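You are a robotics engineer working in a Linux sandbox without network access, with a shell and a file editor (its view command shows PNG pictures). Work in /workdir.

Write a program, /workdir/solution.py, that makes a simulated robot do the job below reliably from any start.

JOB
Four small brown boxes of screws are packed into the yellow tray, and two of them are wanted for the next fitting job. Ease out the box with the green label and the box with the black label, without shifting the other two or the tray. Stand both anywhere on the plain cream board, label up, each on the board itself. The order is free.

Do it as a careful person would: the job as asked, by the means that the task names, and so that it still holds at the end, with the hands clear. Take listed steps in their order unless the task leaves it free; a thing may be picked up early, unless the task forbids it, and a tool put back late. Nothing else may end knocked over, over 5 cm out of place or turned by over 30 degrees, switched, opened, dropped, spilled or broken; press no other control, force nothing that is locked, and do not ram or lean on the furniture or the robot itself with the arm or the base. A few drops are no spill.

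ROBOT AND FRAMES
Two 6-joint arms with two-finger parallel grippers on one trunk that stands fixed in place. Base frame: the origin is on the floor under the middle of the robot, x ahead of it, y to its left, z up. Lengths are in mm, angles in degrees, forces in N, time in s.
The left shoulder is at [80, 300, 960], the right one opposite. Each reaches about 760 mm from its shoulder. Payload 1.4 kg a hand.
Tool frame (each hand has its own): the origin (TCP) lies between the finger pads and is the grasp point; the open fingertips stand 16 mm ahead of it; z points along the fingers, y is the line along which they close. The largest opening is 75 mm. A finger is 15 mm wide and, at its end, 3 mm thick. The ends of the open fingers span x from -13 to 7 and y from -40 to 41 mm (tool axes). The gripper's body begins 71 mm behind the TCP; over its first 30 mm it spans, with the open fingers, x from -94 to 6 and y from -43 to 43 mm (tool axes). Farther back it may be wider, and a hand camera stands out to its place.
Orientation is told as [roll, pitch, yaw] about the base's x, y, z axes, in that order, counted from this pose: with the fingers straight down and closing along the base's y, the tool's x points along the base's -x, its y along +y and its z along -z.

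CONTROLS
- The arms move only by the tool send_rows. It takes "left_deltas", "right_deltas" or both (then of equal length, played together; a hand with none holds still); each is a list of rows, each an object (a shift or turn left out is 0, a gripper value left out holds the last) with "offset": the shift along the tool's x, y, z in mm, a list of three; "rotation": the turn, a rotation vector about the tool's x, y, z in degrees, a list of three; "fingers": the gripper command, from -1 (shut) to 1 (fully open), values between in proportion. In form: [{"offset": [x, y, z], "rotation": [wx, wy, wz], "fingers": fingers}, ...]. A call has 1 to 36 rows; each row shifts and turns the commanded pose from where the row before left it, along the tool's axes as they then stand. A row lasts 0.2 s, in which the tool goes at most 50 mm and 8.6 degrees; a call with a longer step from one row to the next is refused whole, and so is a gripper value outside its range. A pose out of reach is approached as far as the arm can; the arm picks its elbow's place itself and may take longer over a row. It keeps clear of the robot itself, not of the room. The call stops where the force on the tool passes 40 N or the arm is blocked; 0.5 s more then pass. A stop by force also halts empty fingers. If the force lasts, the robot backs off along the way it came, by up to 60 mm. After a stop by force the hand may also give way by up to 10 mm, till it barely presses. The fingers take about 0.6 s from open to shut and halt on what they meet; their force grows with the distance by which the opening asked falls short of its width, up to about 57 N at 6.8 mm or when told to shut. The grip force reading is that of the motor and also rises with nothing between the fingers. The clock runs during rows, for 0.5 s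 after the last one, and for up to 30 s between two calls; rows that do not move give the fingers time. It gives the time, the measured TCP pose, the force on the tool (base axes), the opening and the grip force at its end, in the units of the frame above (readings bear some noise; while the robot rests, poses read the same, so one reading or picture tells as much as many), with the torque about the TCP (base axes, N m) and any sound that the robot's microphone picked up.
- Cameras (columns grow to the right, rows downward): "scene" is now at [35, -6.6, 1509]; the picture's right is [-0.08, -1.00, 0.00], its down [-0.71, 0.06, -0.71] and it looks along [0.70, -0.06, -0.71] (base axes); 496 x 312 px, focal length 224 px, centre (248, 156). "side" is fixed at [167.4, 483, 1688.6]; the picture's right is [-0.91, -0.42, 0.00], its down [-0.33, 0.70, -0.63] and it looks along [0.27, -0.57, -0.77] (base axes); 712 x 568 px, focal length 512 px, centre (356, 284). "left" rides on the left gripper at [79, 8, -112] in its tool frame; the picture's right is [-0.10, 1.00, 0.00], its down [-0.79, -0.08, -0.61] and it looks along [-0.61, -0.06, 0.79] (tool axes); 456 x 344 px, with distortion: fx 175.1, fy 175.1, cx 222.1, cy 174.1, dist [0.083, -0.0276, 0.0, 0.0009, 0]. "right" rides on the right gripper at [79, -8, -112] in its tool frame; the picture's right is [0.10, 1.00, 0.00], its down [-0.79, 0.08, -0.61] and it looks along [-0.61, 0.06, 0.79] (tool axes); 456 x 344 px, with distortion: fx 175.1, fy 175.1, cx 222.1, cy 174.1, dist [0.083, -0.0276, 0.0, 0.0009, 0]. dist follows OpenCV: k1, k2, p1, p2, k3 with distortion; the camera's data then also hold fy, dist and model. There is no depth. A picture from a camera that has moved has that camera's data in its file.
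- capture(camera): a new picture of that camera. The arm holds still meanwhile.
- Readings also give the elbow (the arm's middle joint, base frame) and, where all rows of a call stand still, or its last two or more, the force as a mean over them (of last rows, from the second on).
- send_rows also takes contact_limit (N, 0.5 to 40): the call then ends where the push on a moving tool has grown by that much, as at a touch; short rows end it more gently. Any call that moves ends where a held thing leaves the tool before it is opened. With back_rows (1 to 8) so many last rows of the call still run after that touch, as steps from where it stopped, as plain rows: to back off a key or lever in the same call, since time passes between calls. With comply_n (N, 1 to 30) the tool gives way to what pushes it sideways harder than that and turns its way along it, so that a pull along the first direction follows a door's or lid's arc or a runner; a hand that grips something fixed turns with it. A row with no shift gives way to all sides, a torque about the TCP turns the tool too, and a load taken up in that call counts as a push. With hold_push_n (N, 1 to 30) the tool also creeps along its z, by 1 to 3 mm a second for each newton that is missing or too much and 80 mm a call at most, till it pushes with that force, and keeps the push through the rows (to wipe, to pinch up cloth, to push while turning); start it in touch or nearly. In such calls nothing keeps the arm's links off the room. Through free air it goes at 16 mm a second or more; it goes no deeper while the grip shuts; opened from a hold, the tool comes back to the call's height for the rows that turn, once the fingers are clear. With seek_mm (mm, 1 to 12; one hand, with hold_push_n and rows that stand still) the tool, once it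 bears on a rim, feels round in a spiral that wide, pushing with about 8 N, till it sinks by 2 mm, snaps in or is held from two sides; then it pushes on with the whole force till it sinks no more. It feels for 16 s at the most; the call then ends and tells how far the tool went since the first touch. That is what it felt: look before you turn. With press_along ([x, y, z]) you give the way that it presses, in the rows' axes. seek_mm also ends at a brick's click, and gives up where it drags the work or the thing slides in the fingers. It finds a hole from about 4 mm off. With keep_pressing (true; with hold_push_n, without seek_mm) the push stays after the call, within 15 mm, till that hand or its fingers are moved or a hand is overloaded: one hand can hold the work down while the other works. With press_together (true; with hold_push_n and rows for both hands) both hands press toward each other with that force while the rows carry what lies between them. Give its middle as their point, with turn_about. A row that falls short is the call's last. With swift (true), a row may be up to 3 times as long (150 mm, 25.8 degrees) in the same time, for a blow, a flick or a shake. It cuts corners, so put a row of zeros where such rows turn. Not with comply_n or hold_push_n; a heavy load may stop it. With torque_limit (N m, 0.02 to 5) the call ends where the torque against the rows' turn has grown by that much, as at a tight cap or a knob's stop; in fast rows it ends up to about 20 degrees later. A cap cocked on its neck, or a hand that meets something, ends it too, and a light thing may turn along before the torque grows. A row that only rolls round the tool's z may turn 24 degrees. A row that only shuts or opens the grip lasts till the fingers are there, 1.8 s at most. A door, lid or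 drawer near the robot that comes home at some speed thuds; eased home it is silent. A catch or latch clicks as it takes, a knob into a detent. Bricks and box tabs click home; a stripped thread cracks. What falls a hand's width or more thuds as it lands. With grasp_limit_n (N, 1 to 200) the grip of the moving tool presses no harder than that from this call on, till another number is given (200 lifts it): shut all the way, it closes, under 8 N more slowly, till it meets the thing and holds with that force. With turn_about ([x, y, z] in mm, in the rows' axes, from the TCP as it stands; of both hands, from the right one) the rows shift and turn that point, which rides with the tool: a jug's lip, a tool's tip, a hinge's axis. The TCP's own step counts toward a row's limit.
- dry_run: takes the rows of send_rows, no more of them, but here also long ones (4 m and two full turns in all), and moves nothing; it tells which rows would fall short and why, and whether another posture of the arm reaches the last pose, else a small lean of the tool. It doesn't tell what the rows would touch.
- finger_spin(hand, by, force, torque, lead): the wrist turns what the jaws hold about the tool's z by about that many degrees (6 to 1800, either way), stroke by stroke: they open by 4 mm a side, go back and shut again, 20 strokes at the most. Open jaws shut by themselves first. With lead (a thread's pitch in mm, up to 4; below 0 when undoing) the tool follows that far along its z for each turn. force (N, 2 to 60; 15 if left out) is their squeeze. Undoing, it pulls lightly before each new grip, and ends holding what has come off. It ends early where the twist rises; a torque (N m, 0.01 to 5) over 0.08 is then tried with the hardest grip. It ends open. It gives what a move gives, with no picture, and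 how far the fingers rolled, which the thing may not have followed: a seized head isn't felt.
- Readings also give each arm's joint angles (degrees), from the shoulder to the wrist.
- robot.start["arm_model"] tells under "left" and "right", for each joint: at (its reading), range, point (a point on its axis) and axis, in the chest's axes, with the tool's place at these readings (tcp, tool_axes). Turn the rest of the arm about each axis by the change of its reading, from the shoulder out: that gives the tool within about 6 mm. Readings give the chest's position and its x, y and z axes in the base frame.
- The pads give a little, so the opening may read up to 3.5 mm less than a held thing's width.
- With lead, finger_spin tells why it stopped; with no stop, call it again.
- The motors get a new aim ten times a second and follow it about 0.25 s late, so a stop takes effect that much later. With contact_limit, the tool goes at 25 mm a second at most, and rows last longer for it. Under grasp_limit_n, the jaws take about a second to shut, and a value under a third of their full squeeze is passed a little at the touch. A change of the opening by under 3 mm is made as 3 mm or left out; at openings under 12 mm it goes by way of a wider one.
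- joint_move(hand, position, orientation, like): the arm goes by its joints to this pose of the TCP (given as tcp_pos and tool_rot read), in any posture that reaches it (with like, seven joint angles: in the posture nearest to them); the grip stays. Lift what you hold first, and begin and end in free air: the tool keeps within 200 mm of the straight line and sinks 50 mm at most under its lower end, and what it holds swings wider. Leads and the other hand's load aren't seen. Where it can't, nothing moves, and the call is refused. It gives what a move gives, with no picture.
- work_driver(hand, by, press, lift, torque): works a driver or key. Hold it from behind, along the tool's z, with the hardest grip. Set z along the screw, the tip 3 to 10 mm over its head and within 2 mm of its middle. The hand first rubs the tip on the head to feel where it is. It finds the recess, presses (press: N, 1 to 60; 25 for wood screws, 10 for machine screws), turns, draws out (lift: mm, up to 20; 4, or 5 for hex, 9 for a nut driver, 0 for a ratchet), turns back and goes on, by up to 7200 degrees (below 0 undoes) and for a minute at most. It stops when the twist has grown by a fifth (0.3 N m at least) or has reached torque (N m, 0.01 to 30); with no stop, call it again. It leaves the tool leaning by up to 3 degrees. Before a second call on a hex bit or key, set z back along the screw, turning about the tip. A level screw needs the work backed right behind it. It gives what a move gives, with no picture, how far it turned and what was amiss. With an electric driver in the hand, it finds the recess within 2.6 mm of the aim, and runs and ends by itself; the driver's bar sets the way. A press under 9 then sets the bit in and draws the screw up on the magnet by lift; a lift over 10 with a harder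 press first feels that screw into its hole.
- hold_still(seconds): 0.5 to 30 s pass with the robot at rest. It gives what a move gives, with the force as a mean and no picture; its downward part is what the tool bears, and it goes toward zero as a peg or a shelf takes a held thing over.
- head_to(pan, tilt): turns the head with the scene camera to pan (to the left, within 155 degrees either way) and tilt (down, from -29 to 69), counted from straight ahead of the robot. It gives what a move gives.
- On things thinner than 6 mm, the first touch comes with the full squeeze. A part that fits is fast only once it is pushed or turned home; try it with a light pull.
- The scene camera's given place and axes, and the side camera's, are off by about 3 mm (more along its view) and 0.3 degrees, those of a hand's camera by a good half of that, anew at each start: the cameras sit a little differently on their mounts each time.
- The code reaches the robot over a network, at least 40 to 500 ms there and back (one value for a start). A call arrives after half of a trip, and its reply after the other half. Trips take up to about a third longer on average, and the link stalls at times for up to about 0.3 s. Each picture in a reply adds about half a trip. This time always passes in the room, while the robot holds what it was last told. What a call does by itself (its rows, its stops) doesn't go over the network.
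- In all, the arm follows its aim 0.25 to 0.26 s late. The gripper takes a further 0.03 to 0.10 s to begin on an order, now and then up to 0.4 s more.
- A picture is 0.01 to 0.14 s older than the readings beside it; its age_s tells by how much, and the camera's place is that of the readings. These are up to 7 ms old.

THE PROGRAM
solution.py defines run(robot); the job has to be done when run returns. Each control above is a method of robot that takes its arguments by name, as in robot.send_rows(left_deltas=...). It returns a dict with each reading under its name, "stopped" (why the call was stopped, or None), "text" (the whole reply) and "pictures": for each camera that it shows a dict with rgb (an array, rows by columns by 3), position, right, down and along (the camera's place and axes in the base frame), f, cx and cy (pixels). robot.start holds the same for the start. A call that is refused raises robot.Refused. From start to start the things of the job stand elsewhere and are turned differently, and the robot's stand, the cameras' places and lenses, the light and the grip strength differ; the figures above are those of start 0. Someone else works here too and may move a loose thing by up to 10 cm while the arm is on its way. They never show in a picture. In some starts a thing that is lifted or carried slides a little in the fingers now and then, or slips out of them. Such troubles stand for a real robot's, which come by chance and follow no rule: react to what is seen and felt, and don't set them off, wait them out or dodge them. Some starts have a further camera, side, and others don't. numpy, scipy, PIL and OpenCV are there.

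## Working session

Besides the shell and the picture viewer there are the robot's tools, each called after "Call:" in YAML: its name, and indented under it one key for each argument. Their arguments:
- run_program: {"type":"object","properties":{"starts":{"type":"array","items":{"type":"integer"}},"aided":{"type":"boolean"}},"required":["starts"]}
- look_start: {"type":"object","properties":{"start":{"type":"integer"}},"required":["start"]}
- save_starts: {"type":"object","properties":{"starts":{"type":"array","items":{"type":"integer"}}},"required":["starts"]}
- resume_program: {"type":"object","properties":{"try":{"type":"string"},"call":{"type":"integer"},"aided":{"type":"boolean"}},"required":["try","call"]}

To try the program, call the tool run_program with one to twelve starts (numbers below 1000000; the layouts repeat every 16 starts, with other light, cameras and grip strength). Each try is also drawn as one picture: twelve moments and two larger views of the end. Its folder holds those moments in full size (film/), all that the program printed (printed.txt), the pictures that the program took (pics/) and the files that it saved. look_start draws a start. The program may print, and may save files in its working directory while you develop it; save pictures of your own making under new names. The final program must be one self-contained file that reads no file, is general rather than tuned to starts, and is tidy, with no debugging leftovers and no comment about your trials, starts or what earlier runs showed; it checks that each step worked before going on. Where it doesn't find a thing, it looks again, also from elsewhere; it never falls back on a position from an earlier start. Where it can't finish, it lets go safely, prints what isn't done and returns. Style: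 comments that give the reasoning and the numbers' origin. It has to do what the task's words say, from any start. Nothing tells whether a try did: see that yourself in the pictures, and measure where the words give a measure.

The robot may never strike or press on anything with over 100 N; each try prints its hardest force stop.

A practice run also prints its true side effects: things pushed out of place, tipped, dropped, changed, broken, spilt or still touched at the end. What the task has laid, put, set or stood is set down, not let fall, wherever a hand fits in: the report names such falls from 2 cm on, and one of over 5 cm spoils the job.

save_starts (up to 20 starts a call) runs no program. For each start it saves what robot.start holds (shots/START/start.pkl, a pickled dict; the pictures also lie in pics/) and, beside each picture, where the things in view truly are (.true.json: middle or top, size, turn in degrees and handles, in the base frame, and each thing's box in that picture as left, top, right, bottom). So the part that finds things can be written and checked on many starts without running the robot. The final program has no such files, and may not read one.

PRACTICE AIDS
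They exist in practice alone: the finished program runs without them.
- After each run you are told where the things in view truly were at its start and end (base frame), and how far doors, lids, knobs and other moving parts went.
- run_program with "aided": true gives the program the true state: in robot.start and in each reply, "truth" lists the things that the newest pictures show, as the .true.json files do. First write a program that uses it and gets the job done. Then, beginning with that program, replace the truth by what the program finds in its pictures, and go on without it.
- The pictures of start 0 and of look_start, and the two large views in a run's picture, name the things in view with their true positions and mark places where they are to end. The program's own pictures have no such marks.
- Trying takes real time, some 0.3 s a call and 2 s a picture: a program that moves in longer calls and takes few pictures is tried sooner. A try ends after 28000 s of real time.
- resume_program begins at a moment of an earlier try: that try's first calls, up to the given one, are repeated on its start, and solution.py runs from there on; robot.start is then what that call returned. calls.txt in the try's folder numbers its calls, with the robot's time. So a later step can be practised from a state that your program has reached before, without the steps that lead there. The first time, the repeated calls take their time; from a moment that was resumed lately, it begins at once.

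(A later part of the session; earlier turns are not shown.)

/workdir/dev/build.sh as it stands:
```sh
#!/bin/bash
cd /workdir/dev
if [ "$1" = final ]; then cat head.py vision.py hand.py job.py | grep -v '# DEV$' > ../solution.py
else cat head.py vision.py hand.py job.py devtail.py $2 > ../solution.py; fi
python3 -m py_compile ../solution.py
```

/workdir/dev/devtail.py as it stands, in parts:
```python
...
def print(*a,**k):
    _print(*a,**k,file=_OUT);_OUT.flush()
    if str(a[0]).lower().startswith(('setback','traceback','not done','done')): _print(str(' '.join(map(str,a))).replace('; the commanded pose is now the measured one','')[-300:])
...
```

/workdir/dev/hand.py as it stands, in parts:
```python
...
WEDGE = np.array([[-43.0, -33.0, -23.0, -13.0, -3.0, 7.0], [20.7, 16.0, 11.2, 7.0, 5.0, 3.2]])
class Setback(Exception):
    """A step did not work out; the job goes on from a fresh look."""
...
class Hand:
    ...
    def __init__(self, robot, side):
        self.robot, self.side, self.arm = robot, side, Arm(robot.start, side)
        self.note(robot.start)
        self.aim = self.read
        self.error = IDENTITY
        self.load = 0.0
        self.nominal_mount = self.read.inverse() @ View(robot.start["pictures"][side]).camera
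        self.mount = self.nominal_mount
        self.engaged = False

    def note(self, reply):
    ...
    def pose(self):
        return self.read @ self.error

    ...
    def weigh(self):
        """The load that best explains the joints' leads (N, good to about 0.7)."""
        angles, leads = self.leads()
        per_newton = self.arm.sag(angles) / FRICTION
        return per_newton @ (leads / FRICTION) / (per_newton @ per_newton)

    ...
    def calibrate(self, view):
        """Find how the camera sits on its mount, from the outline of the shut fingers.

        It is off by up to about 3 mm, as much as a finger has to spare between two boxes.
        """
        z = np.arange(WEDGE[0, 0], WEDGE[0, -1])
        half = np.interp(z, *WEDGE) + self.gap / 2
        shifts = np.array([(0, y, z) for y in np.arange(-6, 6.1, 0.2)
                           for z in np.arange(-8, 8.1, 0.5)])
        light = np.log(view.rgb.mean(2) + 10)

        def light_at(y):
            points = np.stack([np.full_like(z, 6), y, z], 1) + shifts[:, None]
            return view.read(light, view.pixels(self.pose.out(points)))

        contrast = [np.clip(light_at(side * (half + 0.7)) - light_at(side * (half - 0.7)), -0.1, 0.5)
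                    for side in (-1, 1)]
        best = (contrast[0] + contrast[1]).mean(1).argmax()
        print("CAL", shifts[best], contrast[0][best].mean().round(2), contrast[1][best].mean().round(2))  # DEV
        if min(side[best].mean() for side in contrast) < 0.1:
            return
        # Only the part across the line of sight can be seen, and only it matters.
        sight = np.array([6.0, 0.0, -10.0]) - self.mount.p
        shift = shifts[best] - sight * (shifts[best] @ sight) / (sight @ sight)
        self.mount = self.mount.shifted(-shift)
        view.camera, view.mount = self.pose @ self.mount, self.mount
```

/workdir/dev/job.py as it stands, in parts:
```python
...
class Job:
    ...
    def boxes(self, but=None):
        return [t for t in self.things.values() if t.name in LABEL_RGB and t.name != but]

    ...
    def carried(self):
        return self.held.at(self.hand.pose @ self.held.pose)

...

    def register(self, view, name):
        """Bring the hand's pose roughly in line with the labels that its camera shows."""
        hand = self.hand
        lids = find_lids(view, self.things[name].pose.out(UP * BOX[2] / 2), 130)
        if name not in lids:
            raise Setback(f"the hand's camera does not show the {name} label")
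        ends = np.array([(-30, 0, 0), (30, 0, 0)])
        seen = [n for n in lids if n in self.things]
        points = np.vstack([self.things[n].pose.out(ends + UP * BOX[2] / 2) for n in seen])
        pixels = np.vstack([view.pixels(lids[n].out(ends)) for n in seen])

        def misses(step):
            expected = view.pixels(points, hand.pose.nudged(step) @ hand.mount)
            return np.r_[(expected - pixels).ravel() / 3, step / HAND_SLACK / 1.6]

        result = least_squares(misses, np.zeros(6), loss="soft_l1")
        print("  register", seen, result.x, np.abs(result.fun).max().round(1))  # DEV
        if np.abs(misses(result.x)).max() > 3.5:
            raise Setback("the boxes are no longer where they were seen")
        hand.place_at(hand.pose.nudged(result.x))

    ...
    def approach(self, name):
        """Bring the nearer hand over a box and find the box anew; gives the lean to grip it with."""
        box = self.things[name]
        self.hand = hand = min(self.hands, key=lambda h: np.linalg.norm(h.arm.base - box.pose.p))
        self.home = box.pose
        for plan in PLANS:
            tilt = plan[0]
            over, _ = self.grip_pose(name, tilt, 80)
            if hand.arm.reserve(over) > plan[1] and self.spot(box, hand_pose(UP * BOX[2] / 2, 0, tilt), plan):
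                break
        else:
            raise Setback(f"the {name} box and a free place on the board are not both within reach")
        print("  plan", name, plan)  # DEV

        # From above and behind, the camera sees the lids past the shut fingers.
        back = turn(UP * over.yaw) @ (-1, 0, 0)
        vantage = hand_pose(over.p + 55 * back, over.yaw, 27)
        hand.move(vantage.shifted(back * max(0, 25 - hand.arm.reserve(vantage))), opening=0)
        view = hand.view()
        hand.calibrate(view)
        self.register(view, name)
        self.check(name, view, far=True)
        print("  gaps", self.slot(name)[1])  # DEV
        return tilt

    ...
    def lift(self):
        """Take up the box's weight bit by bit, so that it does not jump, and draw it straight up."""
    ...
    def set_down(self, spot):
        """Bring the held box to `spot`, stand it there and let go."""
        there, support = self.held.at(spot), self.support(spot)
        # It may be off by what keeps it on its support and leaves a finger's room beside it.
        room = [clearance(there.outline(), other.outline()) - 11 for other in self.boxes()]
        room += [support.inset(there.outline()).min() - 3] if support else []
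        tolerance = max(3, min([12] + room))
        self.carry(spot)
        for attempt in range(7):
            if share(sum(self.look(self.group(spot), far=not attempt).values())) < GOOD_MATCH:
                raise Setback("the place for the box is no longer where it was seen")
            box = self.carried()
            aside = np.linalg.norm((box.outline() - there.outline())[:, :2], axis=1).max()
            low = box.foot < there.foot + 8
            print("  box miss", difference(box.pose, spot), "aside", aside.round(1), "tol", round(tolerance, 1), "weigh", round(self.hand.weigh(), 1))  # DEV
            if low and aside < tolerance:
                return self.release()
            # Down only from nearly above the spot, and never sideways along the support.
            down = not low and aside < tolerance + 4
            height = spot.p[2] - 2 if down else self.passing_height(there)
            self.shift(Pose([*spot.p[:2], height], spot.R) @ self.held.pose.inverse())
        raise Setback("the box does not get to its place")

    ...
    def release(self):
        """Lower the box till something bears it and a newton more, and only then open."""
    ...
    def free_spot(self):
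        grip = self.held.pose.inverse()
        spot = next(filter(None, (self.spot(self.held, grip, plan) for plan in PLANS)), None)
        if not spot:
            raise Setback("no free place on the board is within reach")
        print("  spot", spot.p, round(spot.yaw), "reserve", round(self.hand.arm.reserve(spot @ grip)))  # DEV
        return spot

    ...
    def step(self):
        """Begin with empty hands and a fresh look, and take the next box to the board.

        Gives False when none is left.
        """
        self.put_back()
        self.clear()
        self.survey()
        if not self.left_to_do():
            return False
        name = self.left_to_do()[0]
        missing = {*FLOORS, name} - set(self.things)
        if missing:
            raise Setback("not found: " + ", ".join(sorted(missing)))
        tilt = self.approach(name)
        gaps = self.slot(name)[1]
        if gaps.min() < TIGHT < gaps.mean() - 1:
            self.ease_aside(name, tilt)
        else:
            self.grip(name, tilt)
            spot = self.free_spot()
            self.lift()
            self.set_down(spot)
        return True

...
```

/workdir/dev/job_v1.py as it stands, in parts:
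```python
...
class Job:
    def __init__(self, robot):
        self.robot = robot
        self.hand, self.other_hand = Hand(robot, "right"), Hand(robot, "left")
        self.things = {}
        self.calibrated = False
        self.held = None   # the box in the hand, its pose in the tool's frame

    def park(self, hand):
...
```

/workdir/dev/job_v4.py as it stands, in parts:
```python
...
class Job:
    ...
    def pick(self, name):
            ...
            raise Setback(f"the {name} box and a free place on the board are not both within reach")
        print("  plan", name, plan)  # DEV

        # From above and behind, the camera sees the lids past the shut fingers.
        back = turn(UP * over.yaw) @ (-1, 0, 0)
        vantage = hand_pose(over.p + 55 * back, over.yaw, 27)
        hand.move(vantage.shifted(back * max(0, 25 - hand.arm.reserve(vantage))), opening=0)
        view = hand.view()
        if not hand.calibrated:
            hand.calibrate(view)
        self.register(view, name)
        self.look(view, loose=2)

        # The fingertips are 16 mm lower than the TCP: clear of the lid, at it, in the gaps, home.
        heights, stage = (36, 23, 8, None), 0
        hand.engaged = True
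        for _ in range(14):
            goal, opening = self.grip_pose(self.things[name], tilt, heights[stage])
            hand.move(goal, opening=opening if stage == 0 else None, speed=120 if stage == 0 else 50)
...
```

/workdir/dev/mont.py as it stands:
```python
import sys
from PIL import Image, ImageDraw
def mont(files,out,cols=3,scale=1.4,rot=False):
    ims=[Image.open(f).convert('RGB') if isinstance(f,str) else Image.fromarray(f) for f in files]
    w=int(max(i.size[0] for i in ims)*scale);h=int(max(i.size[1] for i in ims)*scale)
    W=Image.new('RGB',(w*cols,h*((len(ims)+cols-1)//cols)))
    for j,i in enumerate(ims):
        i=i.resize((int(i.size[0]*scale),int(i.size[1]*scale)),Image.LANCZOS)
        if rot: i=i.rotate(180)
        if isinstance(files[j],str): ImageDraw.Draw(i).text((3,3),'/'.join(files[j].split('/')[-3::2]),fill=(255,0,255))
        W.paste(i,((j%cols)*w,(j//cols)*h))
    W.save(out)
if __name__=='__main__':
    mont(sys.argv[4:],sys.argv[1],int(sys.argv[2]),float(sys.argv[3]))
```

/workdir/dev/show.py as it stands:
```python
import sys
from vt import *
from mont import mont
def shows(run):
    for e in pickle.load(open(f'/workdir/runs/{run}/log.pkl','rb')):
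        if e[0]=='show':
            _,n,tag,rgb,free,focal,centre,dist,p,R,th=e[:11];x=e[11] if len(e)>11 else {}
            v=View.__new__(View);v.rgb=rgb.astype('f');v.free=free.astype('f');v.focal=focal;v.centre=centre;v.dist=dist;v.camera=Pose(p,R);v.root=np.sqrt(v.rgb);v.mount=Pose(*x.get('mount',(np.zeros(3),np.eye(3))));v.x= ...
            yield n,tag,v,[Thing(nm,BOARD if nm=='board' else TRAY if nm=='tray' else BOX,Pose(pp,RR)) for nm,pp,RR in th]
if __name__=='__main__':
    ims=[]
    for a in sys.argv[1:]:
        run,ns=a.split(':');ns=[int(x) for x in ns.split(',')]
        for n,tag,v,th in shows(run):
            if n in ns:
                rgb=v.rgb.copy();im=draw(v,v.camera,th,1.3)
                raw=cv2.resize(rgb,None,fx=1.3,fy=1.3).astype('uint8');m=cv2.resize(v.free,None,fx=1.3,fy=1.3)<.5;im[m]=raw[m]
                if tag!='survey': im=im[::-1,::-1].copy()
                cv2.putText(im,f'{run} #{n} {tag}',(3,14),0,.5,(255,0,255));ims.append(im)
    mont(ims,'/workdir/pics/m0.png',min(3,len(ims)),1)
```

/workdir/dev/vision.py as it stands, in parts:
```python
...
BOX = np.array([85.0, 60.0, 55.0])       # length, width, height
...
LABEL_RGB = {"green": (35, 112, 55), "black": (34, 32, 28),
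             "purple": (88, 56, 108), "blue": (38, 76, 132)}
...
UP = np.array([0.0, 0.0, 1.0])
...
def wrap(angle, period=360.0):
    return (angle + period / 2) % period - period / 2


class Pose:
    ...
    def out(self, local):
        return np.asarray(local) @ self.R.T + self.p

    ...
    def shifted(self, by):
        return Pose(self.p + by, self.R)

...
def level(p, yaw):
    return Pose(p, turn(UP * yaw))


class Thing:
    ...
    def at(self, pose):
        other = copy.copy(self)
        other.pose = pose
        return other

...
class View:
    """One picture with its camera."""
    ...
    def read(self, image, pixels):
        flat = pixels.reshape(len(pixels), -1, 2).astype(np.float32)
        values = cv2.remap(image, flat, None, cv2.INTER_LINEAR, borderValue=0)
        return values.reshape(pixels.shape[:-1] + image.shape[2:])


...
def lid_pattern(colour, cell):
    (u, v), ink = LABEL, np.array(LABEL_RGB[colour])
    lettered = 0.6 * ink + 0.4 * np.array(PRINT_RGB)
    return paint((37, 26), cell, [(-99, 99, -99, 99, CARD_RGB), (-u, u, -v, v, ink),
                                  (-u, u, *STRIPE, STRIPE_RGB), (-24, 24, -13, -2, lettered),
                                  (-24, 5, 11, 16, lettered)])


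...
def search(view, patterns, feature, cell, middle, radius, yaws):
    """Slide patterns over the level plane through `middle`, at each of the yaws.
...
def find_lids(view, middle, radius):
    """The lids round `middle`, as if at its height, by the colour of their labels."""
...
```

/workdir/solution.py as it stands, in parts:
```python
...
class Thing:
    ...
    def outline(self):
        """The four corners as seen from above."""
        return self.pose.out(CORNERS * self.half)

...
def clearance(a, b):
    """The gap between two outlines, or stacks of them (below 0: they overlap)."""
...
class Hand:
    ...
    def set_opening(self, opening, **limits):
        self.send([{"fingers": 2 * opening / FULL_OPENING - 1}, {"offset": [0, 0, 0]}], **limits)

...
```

```bash
cd /workdir/dev; grep -v -E "^ #[0-9]+ held|slab" ../runs/013_start4/dev.txt | awk '/no free place/{f=1} f' | cut -c1-170 | head -64; grep -B6 "no free place" ../runs/013_start4/dev.txt | cut -c1-200; grep survey ../runs/013_start4/dev.txt | cut -c1-150
```

```text
Setback: no free place on the board is within reach
[85] t=154.8 r 5 rows [508.4, -299.2, 999.8] [1.8, -36.6, -0.3] F [-4.2, 0.4, -9.1] gap 59.3 21.4 
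   TRUTH black [510.0, -298.0, 978.0] -180 6
  held [ 9.1  0.2 17.5] [   0.2 -136.7   -0.5]
 #46 far err [ 7.5  2.7 -1.7] [-1.7  1.  -0.7] step [ 0.8  1.  -0.2 -0.5  1.1 -0.1] tray:0.83/15 blue:0.90/40 purple:0.93/52
  box miss [-19.    1.1  48.2  -0.5   7.8  -0. ] aside 19.4 tol 3 weigh 5.2
[87] t=158.1 r 7 rows [506.8, -300.1, 996.1] [2.7, -36.9, -1.0] F [9.7, 0.2, -2.9] gap 59.3 21.4 
   TRUTH black [508.0, -299.0, 974.0] -180 6
  held [ 9.3  0.2 17.4] [   0.2 -136.7   -0.5]
 #48 look err [ 7.9  2.2 -2.3] [-1.6  1.5 -0.7] step [ 0.5 -0.4 -0.7  0.1  0.4  0. ] tray:0.90/12 blue:0.87/38 purple:0.95/52
  box miss [-20.5  -0.1  43.9   0.3   7.8  -0.2] aside 21.1 tol 3 weigh 6.7
[89] t=160.7 r 7 rows [507.3, -297.9, 1004.0] [2.6, -38.1, -0.4] F [5.1, -1.0, -5.6] gap 59.3 21.9 
   TRUTH black [509.0, -299.0, 982.0] -180 5
  held [ 9.3  0.2 17.4] [   0.2 -136.7   -0.5]
 #50 look err [ 7.6  0.8 -2.3] [-1.7  1.1 -1. ] step [-0.4 -1.5 -0.2 -0.1 -0.3 -0.3] tray:0.84/15 blue:0.91/40 purple:0.90/51
  box miss [-19.8   0.5  51.6   0.1   6.3   0.1] aside 20.1 tol 3 weigh 7.2
[91] t=163.2 r 6 rows [507.9, -299.0, 1006.9] [2.7, -38.4, -0.8] F [-1.8, 0.0, -8.2] gap 59.3 21.6 
   TRUTH black [510.0, -299.0, 985.0] -180 5
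  held [ 9.3  0.2 17.3] [   0.2 -136.7   -0.5]
 #52 look err [ 7.9  1.3 -2.2] [-1.7  1.2 -0.9] step [0.3 0.6 0.  0.  0.1 0.1] tray:0.92/15 blue:0.91/41 purple:0.92/52
  box miss [-18.8   0.3  54.7   0.2   6.1  -0.1] aside 19.2 tol 3 weigh 6.7
[93] t=165.7 r 6 rows [508.5, -298.5, 1007.1] [2.1, -38.6, -0.4] F [1.7, -1.0, -6.8] gap 59.3 22.1 
   TRUTH black [510.0, -299.0, 985.0] -180 4
  held [ 9.3  0.1 17.4] [   0.2 -136.7   -0.5]
 #54 look err [ 7.9  0.4 -2.3] [-1.7  1.2 -1. ] step [ 0.  -0.9 -0.1  0.   0.  -0.1] tray:0.83/15 blue:0.86/41 purple:0.92/53
  box miss [-18.   -0.6  55.1  -0.3   5.9  -0.3] aside 18.3 tol 3 weigh 6.6
[95] t=167.9 r 5 rows [509.0, -298.3, 1007.4] [2.2, -38.7, -0.3] F [-2.7, -1.5, -7.2] gap 59.3 21.6 
   TRUTH black [511.0, -299.0, 986.0] -180 4
  held [ 9.3  0.2 17.4] [   0.2 -136.7   -0.5]
 #56 look err [ 8.2  1.4 -2.3] [-1.7  1.2 -0.9] step [ 0.3  1.1 -0.  -0.   0.   0.1] tray:0.84/15 blue:0.88/41 purple:0.89/52
  box miss [-17.5   0.2  55.6  -0.2   5.8   0. ] aside 17.8 tol 3 weigh 6.5
[97] t=170.2 r 5 rows [508.5, -298.8, 1007.5] [2.6, -38.6, -0.6] F [5.6, 0.1, -3.5] gap 59.3 21.4 
   TRUTH black [510.0, -298.0, 986.0] -180 4
  held [ 9.4  0.2 17.2] [   0.2 -136.7   -0.5]
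 #58 look err [ 8.5  2.3 -2.3] [-1.7  1.3 -0.9] step [ 0.2  0.9  0.  -0.   0.1  0.1] tray:0.84/15 blue:0.86/41 purple:0.96/52
  box miss [-17.9   1.2  55.6   0.1   6.    0.1] aside 18.2 tol 3 weigh 6.8
[99] t=172.4 r 5 rows [507.7, -299.1, 1007.1] [2.8, -38.4, -0.8] F [1.2, 1.1, -6.3] gap 59.3 21.8 
   TRUTH black [509.0, -298.0, 985.0] -180 5
Setback: the box does not get to its place
[100] t=174.0 r 4 rows [506.8, -299.6, 1000.9] [1.9, -36.6, -0.5] F [-5.9, 0.0, -8.0] gap 59.3 21.1 
   TRUTH black [508.0, -300.0, 980.0] -180 6
  held [ 9.2  0.2 17.3] [   0.2 -136.7   -0.5]
 #60 far err [ 9.1  0.4 -1.7] [-1.5  1.2 -0.8] step [ 2.5 -1.3 -0.2 -0.3  1.3 -0.2] tray:1.00/15 blue:0.90/37 purple:0.96/52
  box miss [-19.4  -1.6  49.3  -0.2   7.9  -0.3] aside 20.0 tol 3 weigh 5.1
[102] t=177.4 r 7 rows [504.8, -296.3, 995.6] [2.4, -36.9, -0.5] F [9.5, 0.4, -2.6] gap 59.3 20.9 
   TRUTH black [506.0, -297.0, 974.0] -180 6
  held [ 9.3  0.1 17.3] [   0.2 -136.7   -0.5]
 #62 look err [ 9.4 -0.5 -2.3] [-1.5  1.5 -1. ] step [ 0.2 -0.9 -0.6 -0.   0.3 -0.1] tray:1.00/10 blue:0.86/38 purple:0.97/52
  box miss [-21.2   1.2  43.3   0.2   7.9  -0.1] aside 21.7 tol 3 weigh 6.7
[104] t=180.1 r 7 rows [507.1, -297.4, 1004.9] [2.4, -38.6, -0.4] F [2.7, -0.3, -5.7] gap 59.3 21.3 
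   TRUTH black [509.0, -296.0, 983.0] -179 4
  held [ 9.4  0.1 17.1] [   0.2 -136.7   -0.5]
 #64 look err [ 9.3  2.1 -2.4] [-1.6  1.5 -0.8] step [-0.2  2.5 -0.4 -0.1 -0.   0.2] tray:1.00/16 blue:0.88/41 purple:1.00/52
  box miss [-18.4   2.3  52.7   0.1   6.2   0.2] aside 18.9 tol 3 weigh 6.7
[106] t=182.5 r 6 rows [506.4, -298.8, 1005.7] [2.5, -38.4, -0.6] F [-1.4, 1.1, -8.9] gap 59.3 21.7 
   TRUTH black [508.0, -297.0, 984.0] -180 5
  held [ 9.4  0.2 17.3] [   0.2 -136.7   -0.5]
 #66 look err [ 9.2  2.5 -2.4] [-1.6  1.5 -0.8] step [-0.1  0.4  0.1 -0.   0.  -0. ] tray:1.00/15 blue:0.89/40 purple:1.00/52
  box miss [-19.3   1.2  53.4   0.1   6.5   0. ] aside 19.7 tol 3 weigh 7.2
[108] t=184.9 r 6 rows [506.9, -300.8, 1006.4] [2.7, -38.6, -0.7] F [2.3, 0.6, -6.3] gap 59.3 21.3 
   TRUTH black [509.0, -299.0, 984.0] -180 4
  held [ 9.3  0.1 17.3] [   0.2 -136.7   -0.5]
 #68 look err [ 9.2  2.2 -2.5] [-1.6  1.4 -0.8] step [ 0.  -0.3 -0.2 -0.  -0.1 -0. ] tray:1.00/15 blue:0.86/40 purple:0.99/51
  box miss [-18.6  -0.8  54.2   0.2   6.1   0.1] aside 18.9 tol 3 weigh 6.9
[81] t=149.2 r 3 rows [526.3, -298.8, 951.4] [1.9, -43.0, -0.3] F [3.2, 0.9, 2.5] gap 62.9 0.0 
 #43 look err [ 6.9  1.7 -0.9] [-1.1  0.  -0.8] step [ 0.  -0.5 -0.5  0.2 -1.2  0.1] tray:0.67/8 blue:0.93/43 purple:0.83/29 black:0.99/36
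  miss None [-0.8 -0.1 -0.7] [ 0.3 -0.8 -0. ] 63.0
[83] t=151.0 r 2 rows [526.5, -298.8, 949.9] [1.9, -43.2, -0.4] F [0.4, -0.2, 2.1] gap 59.3 22.2 
 #44 look err [ 6.8  1.7 -0.7] [-1.1 -0.1 -0.8] step [-0.1 -0.   0.1 -0.  -0.1  0. ] tray:0.67/8 blue:0.91/45 purple:0.78/30 black:0.97/32
  held [ 9.7  0.  16.6] [   0.2 -136.7   -0.5]
Setback: no free place on the board is within reach
 #1 survey  tray:0.84/38[ 540. -258.  918.]-0 board:0.98/31[541. 102. 909.]0 green:1.00/24[ 538. -222.  930.]-0 blue:1.00/22[ 537. -371.  930.]-1 purp
 #24 survey  tray:0.86/38[ 539. -261.  918.]-1 board:0.94/31[541. 104. 909.]0 blue:1.00/22[ 537. -371.  930.]-1 green:1.00/24[ 535. -223.  930.]0 purp
 #38 survey  tray:0.88/38[ 538. -261.  918.]-1 board:1.00/31[540. 101. 909.]0 blue:1.00/22[ 537. -371.  930.]-1 green:0.98/26[527.  96. 946.]40 purple
 #213 survey  tray:0.88/38[ 540. -259.  918.]-1 board:0.98/31[540. 102. 909.]0 green:0.98/26[527.  96. 946.]40 blue:1.00/20[ 537. -372.  930.]0 purple
```

```bash
cd /workdir/dev; python3 - <<'E'
def rep(a,b,n=1):
    global s
    assert s.count(a)==n,(s.count(a),a)
    s=s.replace(a,b)
s=open('job.py').read()
rep('''            spot = self.free_spot()
            self.lift()
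            self.set_down(spot)
''','''            self.lift()
            self.set_down(self.free_spot())
''')
rep('''                return self.release()
''','''                return self.release()
            if not low and abs(self.hand.weigh() - self.hand.load) > 2.5:  # more than friction explains
                self.hand.load = self.hand.weigh()
''')
rep("tolerance = max(3, min([12] + room))","tolerance = max(4, min([12] + room))")
open('job.py','w').write(s)
E
cat > head.py <<'E'
"""Take the green and the black box of screws out of the tray and stand them on the board.

The head camera finds the tray, the board and the four boxes. The gaps between the boxes are
only 14 mm and the arm's readings are off by more than half of that, so the hand is steered by
its own camera: a model of the boxes is laid over the edges in each picture, which tells where
the hand truly is. Each box is gripped across its width, drawn straight up, carried low and
lowered till the board bears it. The work goes in rounds that each begin with a fresh look, so a
box that slips out, or a thing that has been moved, is simply dealt with in the next round.
"""
E
./build.sh dev x_fault.py
```

```text
(no output)
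```

Call:
run_program:
  starts: [4]
  aided: true

```text
start 4: the program ran to its end; ended at 288 s after 124 calls; force stops 0; side effects: none; picture: runs/014_start4/film.png
truly, at the start (base frame, mm): box of three and a half by sixteen screws middle [530.0, -223.0, 930.0], turned 180.0 degrees; cream panel offcut middle [531.0, 99.0, 909.0], turned -179.0 degrees; box of five by seventy screws middle [530.0, -297.0, 930.0], turned 180.0 degrees; parts tray middle [530.0, -260.0, 917.0], turned 90.0 degrees; box of four by thirty screws middle [530.0, -371.0, 930.0], turned 180.0 degrees; box of four by forty screws middle [530.0, -149.0, 930.0], turned -180.0 degrees; abrasives drawer middle [589.0, 386.0, 782.0], slid to 0.0 (shut 0.0, open 336.0); edging drawer middle [589.0, -147.0, 782.0], slid to 0.0 (shut 0.0, open 336.0); hinge borer middle [660.0, 500.0, 1089.0], turned -90.0 degrees; dowelled frame middle [470.0, -721.0, 915.0], turned -90.0 degrees; disc sander switch middle [657.0, -30.0, 917.0], turned to -8.0 degrees (shut -8.0, open 8.0)
truly, at the end (base frame, mm): box of three and a half by sixteen screws middle [518.0, 98.0, 945.0], turned -139.0 degrees; cream panel offcut middle [531.0, 99.0, 909.0], turned -179.0 degrees; box of five by seventy screws middle [530.0, -298.0, 930.0], turned -180.0 degrees; box of four by thirty screws middle [530.0, -371.0, 930.0], turned 180.0 degrees; dowelled frame middle [470.0, -721.0, 915.0], turned -90.0 degrees; parts tray middle [530.0, -260.0, 917.0], turned 90.0 degrees; open-ended spanner middle [585.0, -671.0, 902.0], turned -86.0 degrees; borer clamp arm middle [630.0, 677.0, 1014.0], turned to 84.4 degrees (shut -2.0, open 87.0); abrasives drawer middle [589.0, 386.0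, 782.0], slid to 0.0 (shut 0.0, open 336.0); box of four by forty screws middle [530.0, -149.0, 930.0], turned 180.0 degrees; frame stile middle [470.0, -834.0, 915.0], slid to 0.0 (shut 0.0, open 12.0); hinge borer middle [660.0, 500.0, 1089.0], turned -90.0 degrees; hinge borer bit middle [698.0, 500.0, 1015.0], turned to 0.0 degrees (shut 0.0, open 360.0)
truly, parts that move: abrasives drawer slides from 0 (shut) to 336 (open) mm: 0 at the start, 0 to 0 on the way, 0 at the end; edging drawer slides from 0 (shut) to 336 (open) mm: 0 at the start, 0 to 0 on the way, 0 at the end; disc sander switch turns from -8 (shut) to 8 (open) degrees: -8 at the start, -8 to -8 on the way, -8 at the end; borer clamp arm turns from -2 (shut) to 87 (open) degrees: 84.4 at the start, 84.4 to 84.4 on the way, 84.4 at the end; edging iron dial turns from 0 (shut) to 120 (open) degrees: 0 at the start, 0 to 0 on the way, 0 at the end; disc sander disc turns from 0 (shut) to 360 (open) degrees: -0 at the start, -0 to -0 on the way, -0 at the end; worktop bolt nut turns from 0 (shut) to 1080 (open) degrees: -0 at the start, -0 to -0 on the way, -0 at the end; hinge borer switch turns from -8 (shut) to 8 (open) degrees: -8 at the start, -8 to -8 on the way, -8 at the end
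Setback: MODE board (531, 99)
Setback: the things have been moved
Setback: the boxes are no longer where they were seen
Setback: the boxes are no longer where they were seen
Setback: the boxes are no longer where they were seen
Setback: the boxes are no longer where they were seen
Setback: the boxes are no longer where they were seen
Setback: the boxes are no longer where they were seen
Setback: the boxes are no longer where they were seen
Setback: the boxes are no longer where they were seen
Setback: the boxes are no longer where they were seen
Setback: the boxes are no longer where they were seen
Setback: the boxes are no longer where they were seen
Setback: the boxes are no longer where they were seen
Not done: the box with the black label was not seen standing on the board.
```

```bash
cd /workdir/dev; grep -E "survey|register|CAL|Setback|plan|far|gaps" ../runs/014_start4/dev.txt | cut -c1-250 | head -34; ls ../runs/014_start4/pics | tail -5; grep -E "CAL" ../runs/013_start[456]/dev.txt
```

```text
Setback: MODE board (531, 99)
 #1 survey  tray:0.83/38[ 540. -261.  918.]-1 board:1.00/31[540. 103. 909.]0 blue:1.00/22[ 537. -371.  930.]-1 green:0.98/24[ 538. -222.  930.]-0 purple:0.98/26[ 538. -148.  930.]-0 black:1.00/23[ 537. -297.  930.]-1
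  plan green (50, 16, 12, 22)
CAL [ 0.   0.4 -1.5] 0.38 0.5
  register ['green', 'black', 'purple', 'blue'] [-7.4 -0.   3.3  1.5 -0.3 -0.7] 0.8
 #2 far err [ 8.   1.  -1.7] [-1.5 -0.7 -0.2] step [-0.1  1.1 -2.1  0.2 -0.4 -0.2] tray:0.66/47 blue:0.90/39 green:0.82/26 purple:0.87/36 black:0.84/37
  gaps [13.1 12.7]
 #3 far err [ 8.7  1.8 -0.5] [-1.4  1.2 -0.6] step [ 0.7  0.7 -1.9 -0.1  1.9  0.1] tray:1.00/2 blue:0.92/28 green:0.76/42 purple:0.84/52 black:0.86/51
 #11 far err [-10.9  20.5   3.5] [-1.9  4.2  0.2] step [-14.3  12.    6.2  -0.7   5.5   1. ] board:0.70/29
 #14 far err [-23.7  32.1  -3.9] [-1.3  0.4  0.9] step [-13.   11.4  -6.5   0.6  -3.9   0.9] board:1.00/29
Setback: the things have been moved
 #16 far err [ 9.2  3.2 -0.9] [-1.4  1.1 -0.4] step [ 1.4  1.5 -1.   0.1  1.2  0.2] tray:0.82/9 blue:0.91/33 purple:0.88/41 black:0.93/40
 #19 survey  tray:0.90/38[ 540. -261.  918.]-1 board:1.00/31[540. 103. 909.]0 blue:1.00/22[ 537. -371.  930.]-1 green:1.00/26[ 535. -224.  930.]-0 purple:0.96/26[ 538. -148.  930.]-0 black:1.00/22[ 538. -297.  930.]-1
  plan green (50, 16, 12, 22)
CAL [0.  0.  2.5] 0.35 0.49
  register ['blue', 'green', 'purple', 'black'] [-5.1  0.   2.2  1.  -0.2 -0.9] 0.6
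 #20 far err [ 7.2  0.8 -2.5] [-1.4 -0.7 -0.1] step [ 1.7  0.8 -2.8 -0.1 -0.5 -0.5] tray:0.66/47 blue:0.95/38 green:0.80/27 purple:0.89/36 black:0.84/37
  gaps [15.  11.8]
 #21 far err [ 8.2  2.1 -1.9] [-1.3  1.  -0.7] step [ 0.6  1.2 -2.2 -0.   1.7 -0. ] tray:1.00/4 blue:0.93/31 green:0.80/43 purple:0.89/51 black:0.95/47
 #29 far err [ 9.9 -1.1 -4.9] [-2.5  0.5 -0.7] step [ 3.1 -8.4 -1.3 -0.7  0.7  0.2] board:1.00/29
 #32 survey  tray:0.87/38[ 540. -261.  918.]-1 board:1.00/31[540. 103. 909.]0 blue:1.00/22[ 537. -371.  930.]-1 green:0.98/26[528. 101. 946.]40 purple:0.98/26[ 538. -148.  930.]-0 black:1.00/26[ 538. -297.  930.]-0
  plan black (42, 25, 16, 26)
CAL [ 0.   0.  -0.5] 0.38 0.42
  register ['blue', 'black', 'purple'] [-1.4 -1.4 -3.1 -0.3 -0.7 -1.6] 12.5
Setback: the boxes are no longer where they were seen
 #33 survey  tray:0.82/38[ 540. -262.  918.]-0 board:1.00/31[540. 103. 909.]0 blue:1.00/22[ 537. -371.  930.]-1 green:0.96/26[528. 101. 946.]40 purple:0.98/26[ 538. -148.  930.]-0 black:1.00/26[ 538. -297.  930.]-0
  plan black (42, 25, 16, 26)
CAL [0. 0. 0.] 0.39 0.41
  register ['black', 'blue', 'purple'] [-1.4 -1.4 -3.1 -0.2 -0.7 -1.5] 12.5
Setback: the boxes are no longer where they were seen
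 #34 survey  tray:0.89/38[ 540. -261.  918.]-1 board:1.00/31[540. 103. 909.]0 blue:1.00/22[ 537. -371.  930.]-1 green:0.98/26[528. 101. 946.]40 purple:0.98/26[ 538. -148.  930.]-1 black:1.00/26[ 538. -297.  930.]-0
  plan black (42, 25, 16, 26)
CAL [0.  0.2 0. ] 0.38 0.42
  register ['blue', 'black', 'purple'] [-1.5 -1.5 -3.3 -0.3 -0.7 -1.6] 12.9
146_scene.png
148_right.json
148_right.png
151_scene.json
151_scene.png
../runs/013_start4/dev.txt:CAL [ 0.   0.4 -1.5] 0.37 0.5
../runs/013_start4/dev.txt:CAL [0.  0.  2.5] 0.34 0.48
../runs/013_start4/dev.txt:CAL [ 0.   0.2 -0.5] 0.37 0.41
../runs/013_start5/dev.txt:CAL [ 0.   0.2 -0.5] 0.47 0.5
../runs/013_start5/dev.txt:CAL [0.  0.  2.5] 0.41 0.46
../runs/013_start6/dev.txt:CAL [0.  1.4 1.5] 0.44 0.5
../runs/013_start6/dev.txt:CAL [0. 0. 0.] 0.44 0.5
../runs/013_start6/dev.txt:CAL [0.  0.  2.5] 0.44 0.49
```

```bash
cd /workdir/dev; cat > t21.py <<'E'
from show import *
from hand import *
L=[e for e in pickle.load(open('../runs/014_start4/log.pkl','rb')) if e[0]=='call' and e[1]=='capture' and e[2]['camera']=='right']
pic=L[-1][3]['pictures']['right'];v=View(pic)
for k,p in find_lids(v,np.array([537,-297,958.]),130).items(): print(k,p.p,p.yaw)
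pats={c:lid_pattern(c,3) for c in LABEL_RGB}
for s,n,p in search(v,pats,tone,3,np.array([537,-297,958.]),130,range(-180,180,12)): print(round(s,2),n,p.p,round(p.yaw))
cv2.imwrite('/workdir/pics/m0.png',cv2.resize(pic['rgb'][::-1,::-1,::-1],None,fx=2,fy=2))
E
sed -i 's/^from hand import \*$//' t21.py; python3 t21.py; grep -B1 "^CAL" ../runs/014_start4/dev.txt | cut -c1-130 | head -9
```

```text
black [ 531. -294.  958.] -0.0
blue [ 528. -366.  958.] -0.0
purple [ 534. -159.  958.] -180.0
0.94 black [ 531. -294.  958.] 0
0.93 blue [ 528. -366.  958.] 0
0.56 purple [ 534. -159.  958.] -180
0.45 purple [ 455.8 -179.9  958. ] 84
0.4 purple [ 454.4 -289.1  958. ] 72
[5] t=17.5 r 11 rows [477.7, -224.3, 1037.9] [-0.1, -26.8, -0.2] F [1.2, 0.3, 0.7] gap 0.0 43.8 
CAL [ 0.   0.4 -1.5] 0.38 0.5
--
[37] t=79.5 r 11 rows [477.3, -225.0, 1037.7] [0.0, -27.2, -0.5] F [-7.4, -2.2, -4.3] gap 0.0 0.0 
CAL [0.  0.  2.5] 0.35 0.49
--
[65] t=131.4 r 10 rows [480.1, -295.1, 1037.4] [0.2, -27.3, -0.6] F [-6.3, -0.4, -3.6] gap 0.0 0.0 
CAL [ 0.   0.  -0.5] 0.38 0.42
--
```

View /workdir/pics/m0.png

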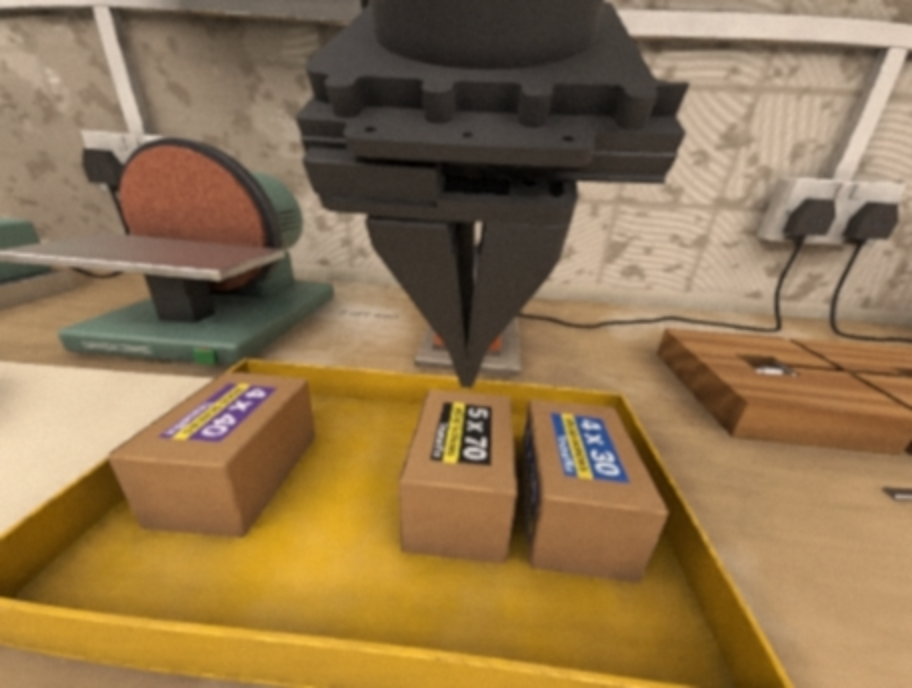

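```bash
cd /workdir/dev; python3 - <<'E'
def rep(a,b,n=1):
    global s
    assert s.count(a)==n,(s.count(a),a)
    s=s.replace(a,b)
s=open('hand.py').read()
rep("        self.engaged = False\n","        self.calibrated = False\n        self.engaged = False\n")
rep("self.mount = self.mount.shifted(-shift)","self.mount, self.calibrated = self.mount.shifted(-shift), True")
rep("half = np.interp(z, *WEDGE) + self.gap / 2","half = np.interp(z, *WEDGE)")
open('hand.py','w').write(s)
s=open('job.py').read()
rep('''        hand.calibrate(view)
''','''        if not hand.calibrated:
            hand.calibrate(view)
''')
a=s.index("    def register(self");b=s.index("        points = np.vstack([self.things[n].pose.out(ends")
s=s[:a]+'''    def register(self, view, name):
        """Bring the hand's pose roughly in line with the labels that its camera shows."""
        hand, box = self.hand, self.things[name]
        lids = find_lids(view, box.pose.out(UP * BOX[2] / 2), 130)
        if name in lids and abs(wrap(lids[name].yaw - box.pose.yaw)) > 90:
            # From afar a label's two ends can be mixed up; from here they cannot.
            self.things[name] = box.at(box.pose @ level(np.zeros(3), 180))
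        # A label at the rim of the searched area may match in a wrong way, and is left out.
        seen = [n for n in lids if n in self.things
                and abs(wrap(lids[n].yaw - self.things[n].pose.yaw)) < 20
                and np.linalg.norm(self.things[n].pose.p - box.pose.p) < 110]
        if name not in seen:
            raise Setback(f"the hand's camera does not show the {name} label where it was seen")
        ends = np.array([(-30, 0, 0), (30, 0, 0)])
'''+s[b:]
open('job.py','w').write(s)
E
sed -n '/def register/,/def look/p' job.py; ./build.sh dev x_fault.py
```

```text
    def register(self, view, name):
        """Bring the hand's pose roughly in line with the labels that its camera shows."""
        hand, box = self.hand, self.things[name]
        lids = find_lids(view, box.pose.out(UP * BOX[2] / 2), 130)
        if name in lids and abs(wrap(lids[name].yaw - box.pose.yaw)) > 90:
            # From afar a label's two ends can be mixed up; from here they cannot.
            self.things[name] = box.at(box.pose @ level(np.zeros(3), 180))
        # A label at the rim of the searched area may match in a wrong way, and is left out.
        seen = [n for n in lids if n in self.things
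                and abs(wrap(lids[n].yaw - self.things[n].pose.yaw)) < 20
                and np.linalg.norm(self.things[n].pose.p - box.pose.p) < 110]
        if name not in seen:
            raise Setback(f"the hand's camera does not show the {name} label where it was seen")
        ends = np.array([(-30, 0, 0), (30, 0, 0)])
        points = np.vstack([self.things[n].pose.out(ends + UP * BOX[2] / 2) for n in seen])
        pixels = np.vstack([view.pixels(lids[n].out(ends)) for n in seen])

        def misses(step):
            expected = view.pixels(points, hand.pose.nudged(step) @ hand.mount)
            return np.r_[(expected - pixels).ravel() / 3, step / HAND_SLACK / 1.6]

        result = least_squares(misses, np.zeros(6), loss="soft_l1")
        print("  register", seen, result.x, np.abs(result.fun).max().round(1))  # DEV
        if np.abs(misses(result.x)).max() > 3.5:
            raise Setback("the boxes are no longer where they were seen")
        hand.place_at(hand.pose.nudged(result.x))

    def look(self, names, view=None, far=False):
```

Call:
run_program:
  starts: [4]
  aided: true

```text
start 4: the program ran to its end; ended at 252 s after 140 calls; force stops 0; side effects: none; picture: runs/015_start4/film.png
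truly, at the start (base frame, mm): box of three and a half by sixteen screws middle [530.0, -223.0, 930.0], turned 180.0 degrees; cream panel offcut middle [531.0, 99.0, 909.0], turned -179.0 degrees; box of five by seventy screws middle [530.0, -297.0, 930.0], turned 180.0 degrees; parts tray middle [530.0, -260.0, 917.0], turned 90.0 degrees; box of four by thirty screws middle [530.0, -371.0, 930.0], turned 180.0 degrees; box of four by forty screws middle [530.0, -149.0, 930.0], turned -180.0 degrees; abrasives drawer middle [589.0, 386.0, 782.0], slid to 0.0 (shut 0.0, open 336.0); edging drawer middle [589.0, -147.0, 782.0], slid to 0.0 (shut 0.0, open 336.0); hinge borer middle [660.0, 500.0, 1089.0], turned -90.0 degrees; dowelled frame middle [470.0, -721.0, 915.0], turned -90.0 degrees; disc sander switch middle [657.0, -30.0, 917.0], turned to -8.0 degrees (shut -8.0, open 8.0)
truly, at the end (base frame, mm): box of three and a half by sixteen screws middle [514.0, 84.0, 945.0], turned -140.0 degrees; cream panel offcut middle [531.0, 99.0, 909.0], turned -179.0 degrees; box of five by seventy screws middle [553.0, -14.0, 945.0], turned -166.0 degrees; box of four by thirty screws middle [531.0, -374.0, 930.0], turned -179.0 degrees; dowelled frame middle [470.0, -721.0, 915.0], turned -90.0 degrees; parts tray middle [530.0, -260.0, 917.0], turned 90.0 degrees; open-ended spanner middle [585.0, -671.0, 902.0], turned -86.0 degrees; borer clamp arm middle [630.0, 677.0, 1014.0], turned to 84.4 degrees (shut -2.0, open 87.0); abrasives drawer middle [589.0, 386.0, 782.0], slid to 0.0 (shut 0.0, open 336.0); frame stile middle [470.0, -834.0, 915.0], slid to 0.0 (shut 0.0, open 12.0); box of four by forty screws middle [530.0, -149.0, 930.0], turned 180.0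 degrees; hinge borer middle [660.0, 500.0, 1089.0], turned -90.0 degrees; hinge borer bit middle [698.0, 500.0, 1015.0], turned to 0.0 degrees (shut 0.0, open 360.0)
truly, parts that move: abrasives drawer slides from 0 (shut) to 336 (open) mm: 0 at the start, 0 to 0 on the way, 0 at the end; edging drawer slides from 0 (shut) to 336 (open) mm: 0 at the start, 0 to 0 on the way, 0 at the end; disc sander switch turns from -8 (shut) to 8 (open) degrees: -8 at the start, -8 to -8 on the way, -8 at the end; borer clamp arm turns from -2 (shut) to 87 (open) degrees: 84.4 at the start, 84.4 to 84.4 on the way, 84.4 at the end; edging iron dial turns from 0 (shut) to 120 (open) degrees: 0 at the start, 0 to 0 on the way, 0 at the end; disc sander disc turns from 0 (shut) to 360 (open) degrees: -0 at the start, -0 to -0 on the way, -0 at the end; worktop bolt nut turns from 0 (shut) to 1080 (open) degrees: -0 at the start, -0 to -0 on the way, -0 at the end; hinge borer switch turns from -8 (shut) to 8 (open) degrees: -8 at the start, -8 to -8 on the way, -8 at the end
Setback: MODE board (531, 99)
Setback: the things have been moved
Setback: the place for the box is no longer where it was seen
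Done: both boxes stand on the board.
```

```bash
cd /workdir/dev; grep -B4 -A1 "TRUTH blue" ../runs/015_start4/dev.txt | tail -n +7 | cut -c1-150; sed -n '/def release/,/def free_spot/p' job.py
```

```text
--
   TRUTH black [531.0, -299.0, 930.0] -180 0
  borne -1.2 [-0.1  0.2 -2.7  0.3  0.1 -0.2]
[98] t=183.5 r 3 rows [526.4, -298.9, 949.6] [1.7, -47.7, -0.3] F [-2.2, 0.1, 2.8] gap 59.3 21.1 
[99] t=185.7 r 2 rows [526.8, -298.8, 950.2] [1.8, -47.8, -0.3] F [-0.1, 0.1, 0.5] gap 68.2 0.1 
   TRUTH blue [531.0, -374.0, 930.0] -179 0
[100] t=186.8 r 2 rows [526.8, -298.8, 950.2] [1.8, -47.8, -0.3] F [0.7, 0.3, 1.1] gap 68.2 0.1 
    def release(self):
        """Lower the box till something bears it and a newton more, and only then open."""
        hand = self.hand
        start = hand.pose
        for depth in range(2, 100, 6):
            self.shift(start.shifted(UP * -depth), load=-1.5)
            print("  borne", round(hand.weigh(), 1), difference(hand.pose, start))  # DEV
            if hand.weigh() < 0 or start.p[2] - hand.pose.p[2] < depth - 8:
                break
        self.shift(hand.pose, load=0)
        hand.set_opening(BOX[1] + 8)
        self.stood.add(self.held.name)
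        self.held = None

    # ----- The whole -----

    def clear(self):
        """Open an empty hand, draw it up and back out of any gap, and park both."""
        hand = self.hand
        self.held, hand.load = None, 0.0
        if hand.engaged:
            if hand.gap > BOX[1] / 2:
                hand.set_opening(max(hand.gap, BOX[1] + 5))
            back = turn(UP * hand.pose.yaw) @ (-1, 0, 0)
            hand.move(hand.pose.shifted(UP * 30 + 15 * back), hand.pose.shifted(UP * 70 + 80 * back), speed=90)
            hand.engaged = False
        for each in self.hands:
            each.error = IDENTITY
            self.park(each)

    def free_spot(self):
```

```bash
cd /workdir/dev; python3 - <<'E'
def rep(a,b,n=1):
    global s
    assert s.count(a)==n,(s.count(a),a)
    s=s.replace(a,b)
s=open('job.py').read()
rep('''        hand.set_opening(BOX[1] + 8)
''','''        # In the row's 14 mm gaps a finger has only 2 mm to spare.
        crowded = any(clearance(self.carried().outline(), other.outline()) < 17 for other in self.boxes())
        hand.set_opening(BOX[1] + (4 if crowded else 8))
''')
rep('''            if hand.gap > BOX[1] / 2:
                hand.set_opening(max(hand.gap, BOX[1] + 5))
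''','''            if BOX[1] / 2 < hand.gap < BOX[1] + 2:
                hand.set_opening(BOX[1] + 4)
''')
open('job.py','w').write(s)
E
./build.sh final; cd ..; grep -n -E "DEV|dev_|truth" solution.py; wc -l solution.py; python3 -m pyflakes solution.py 2>&1 | head
```

```text
1149 solution.py
python3.13: No module named pyflakes
```

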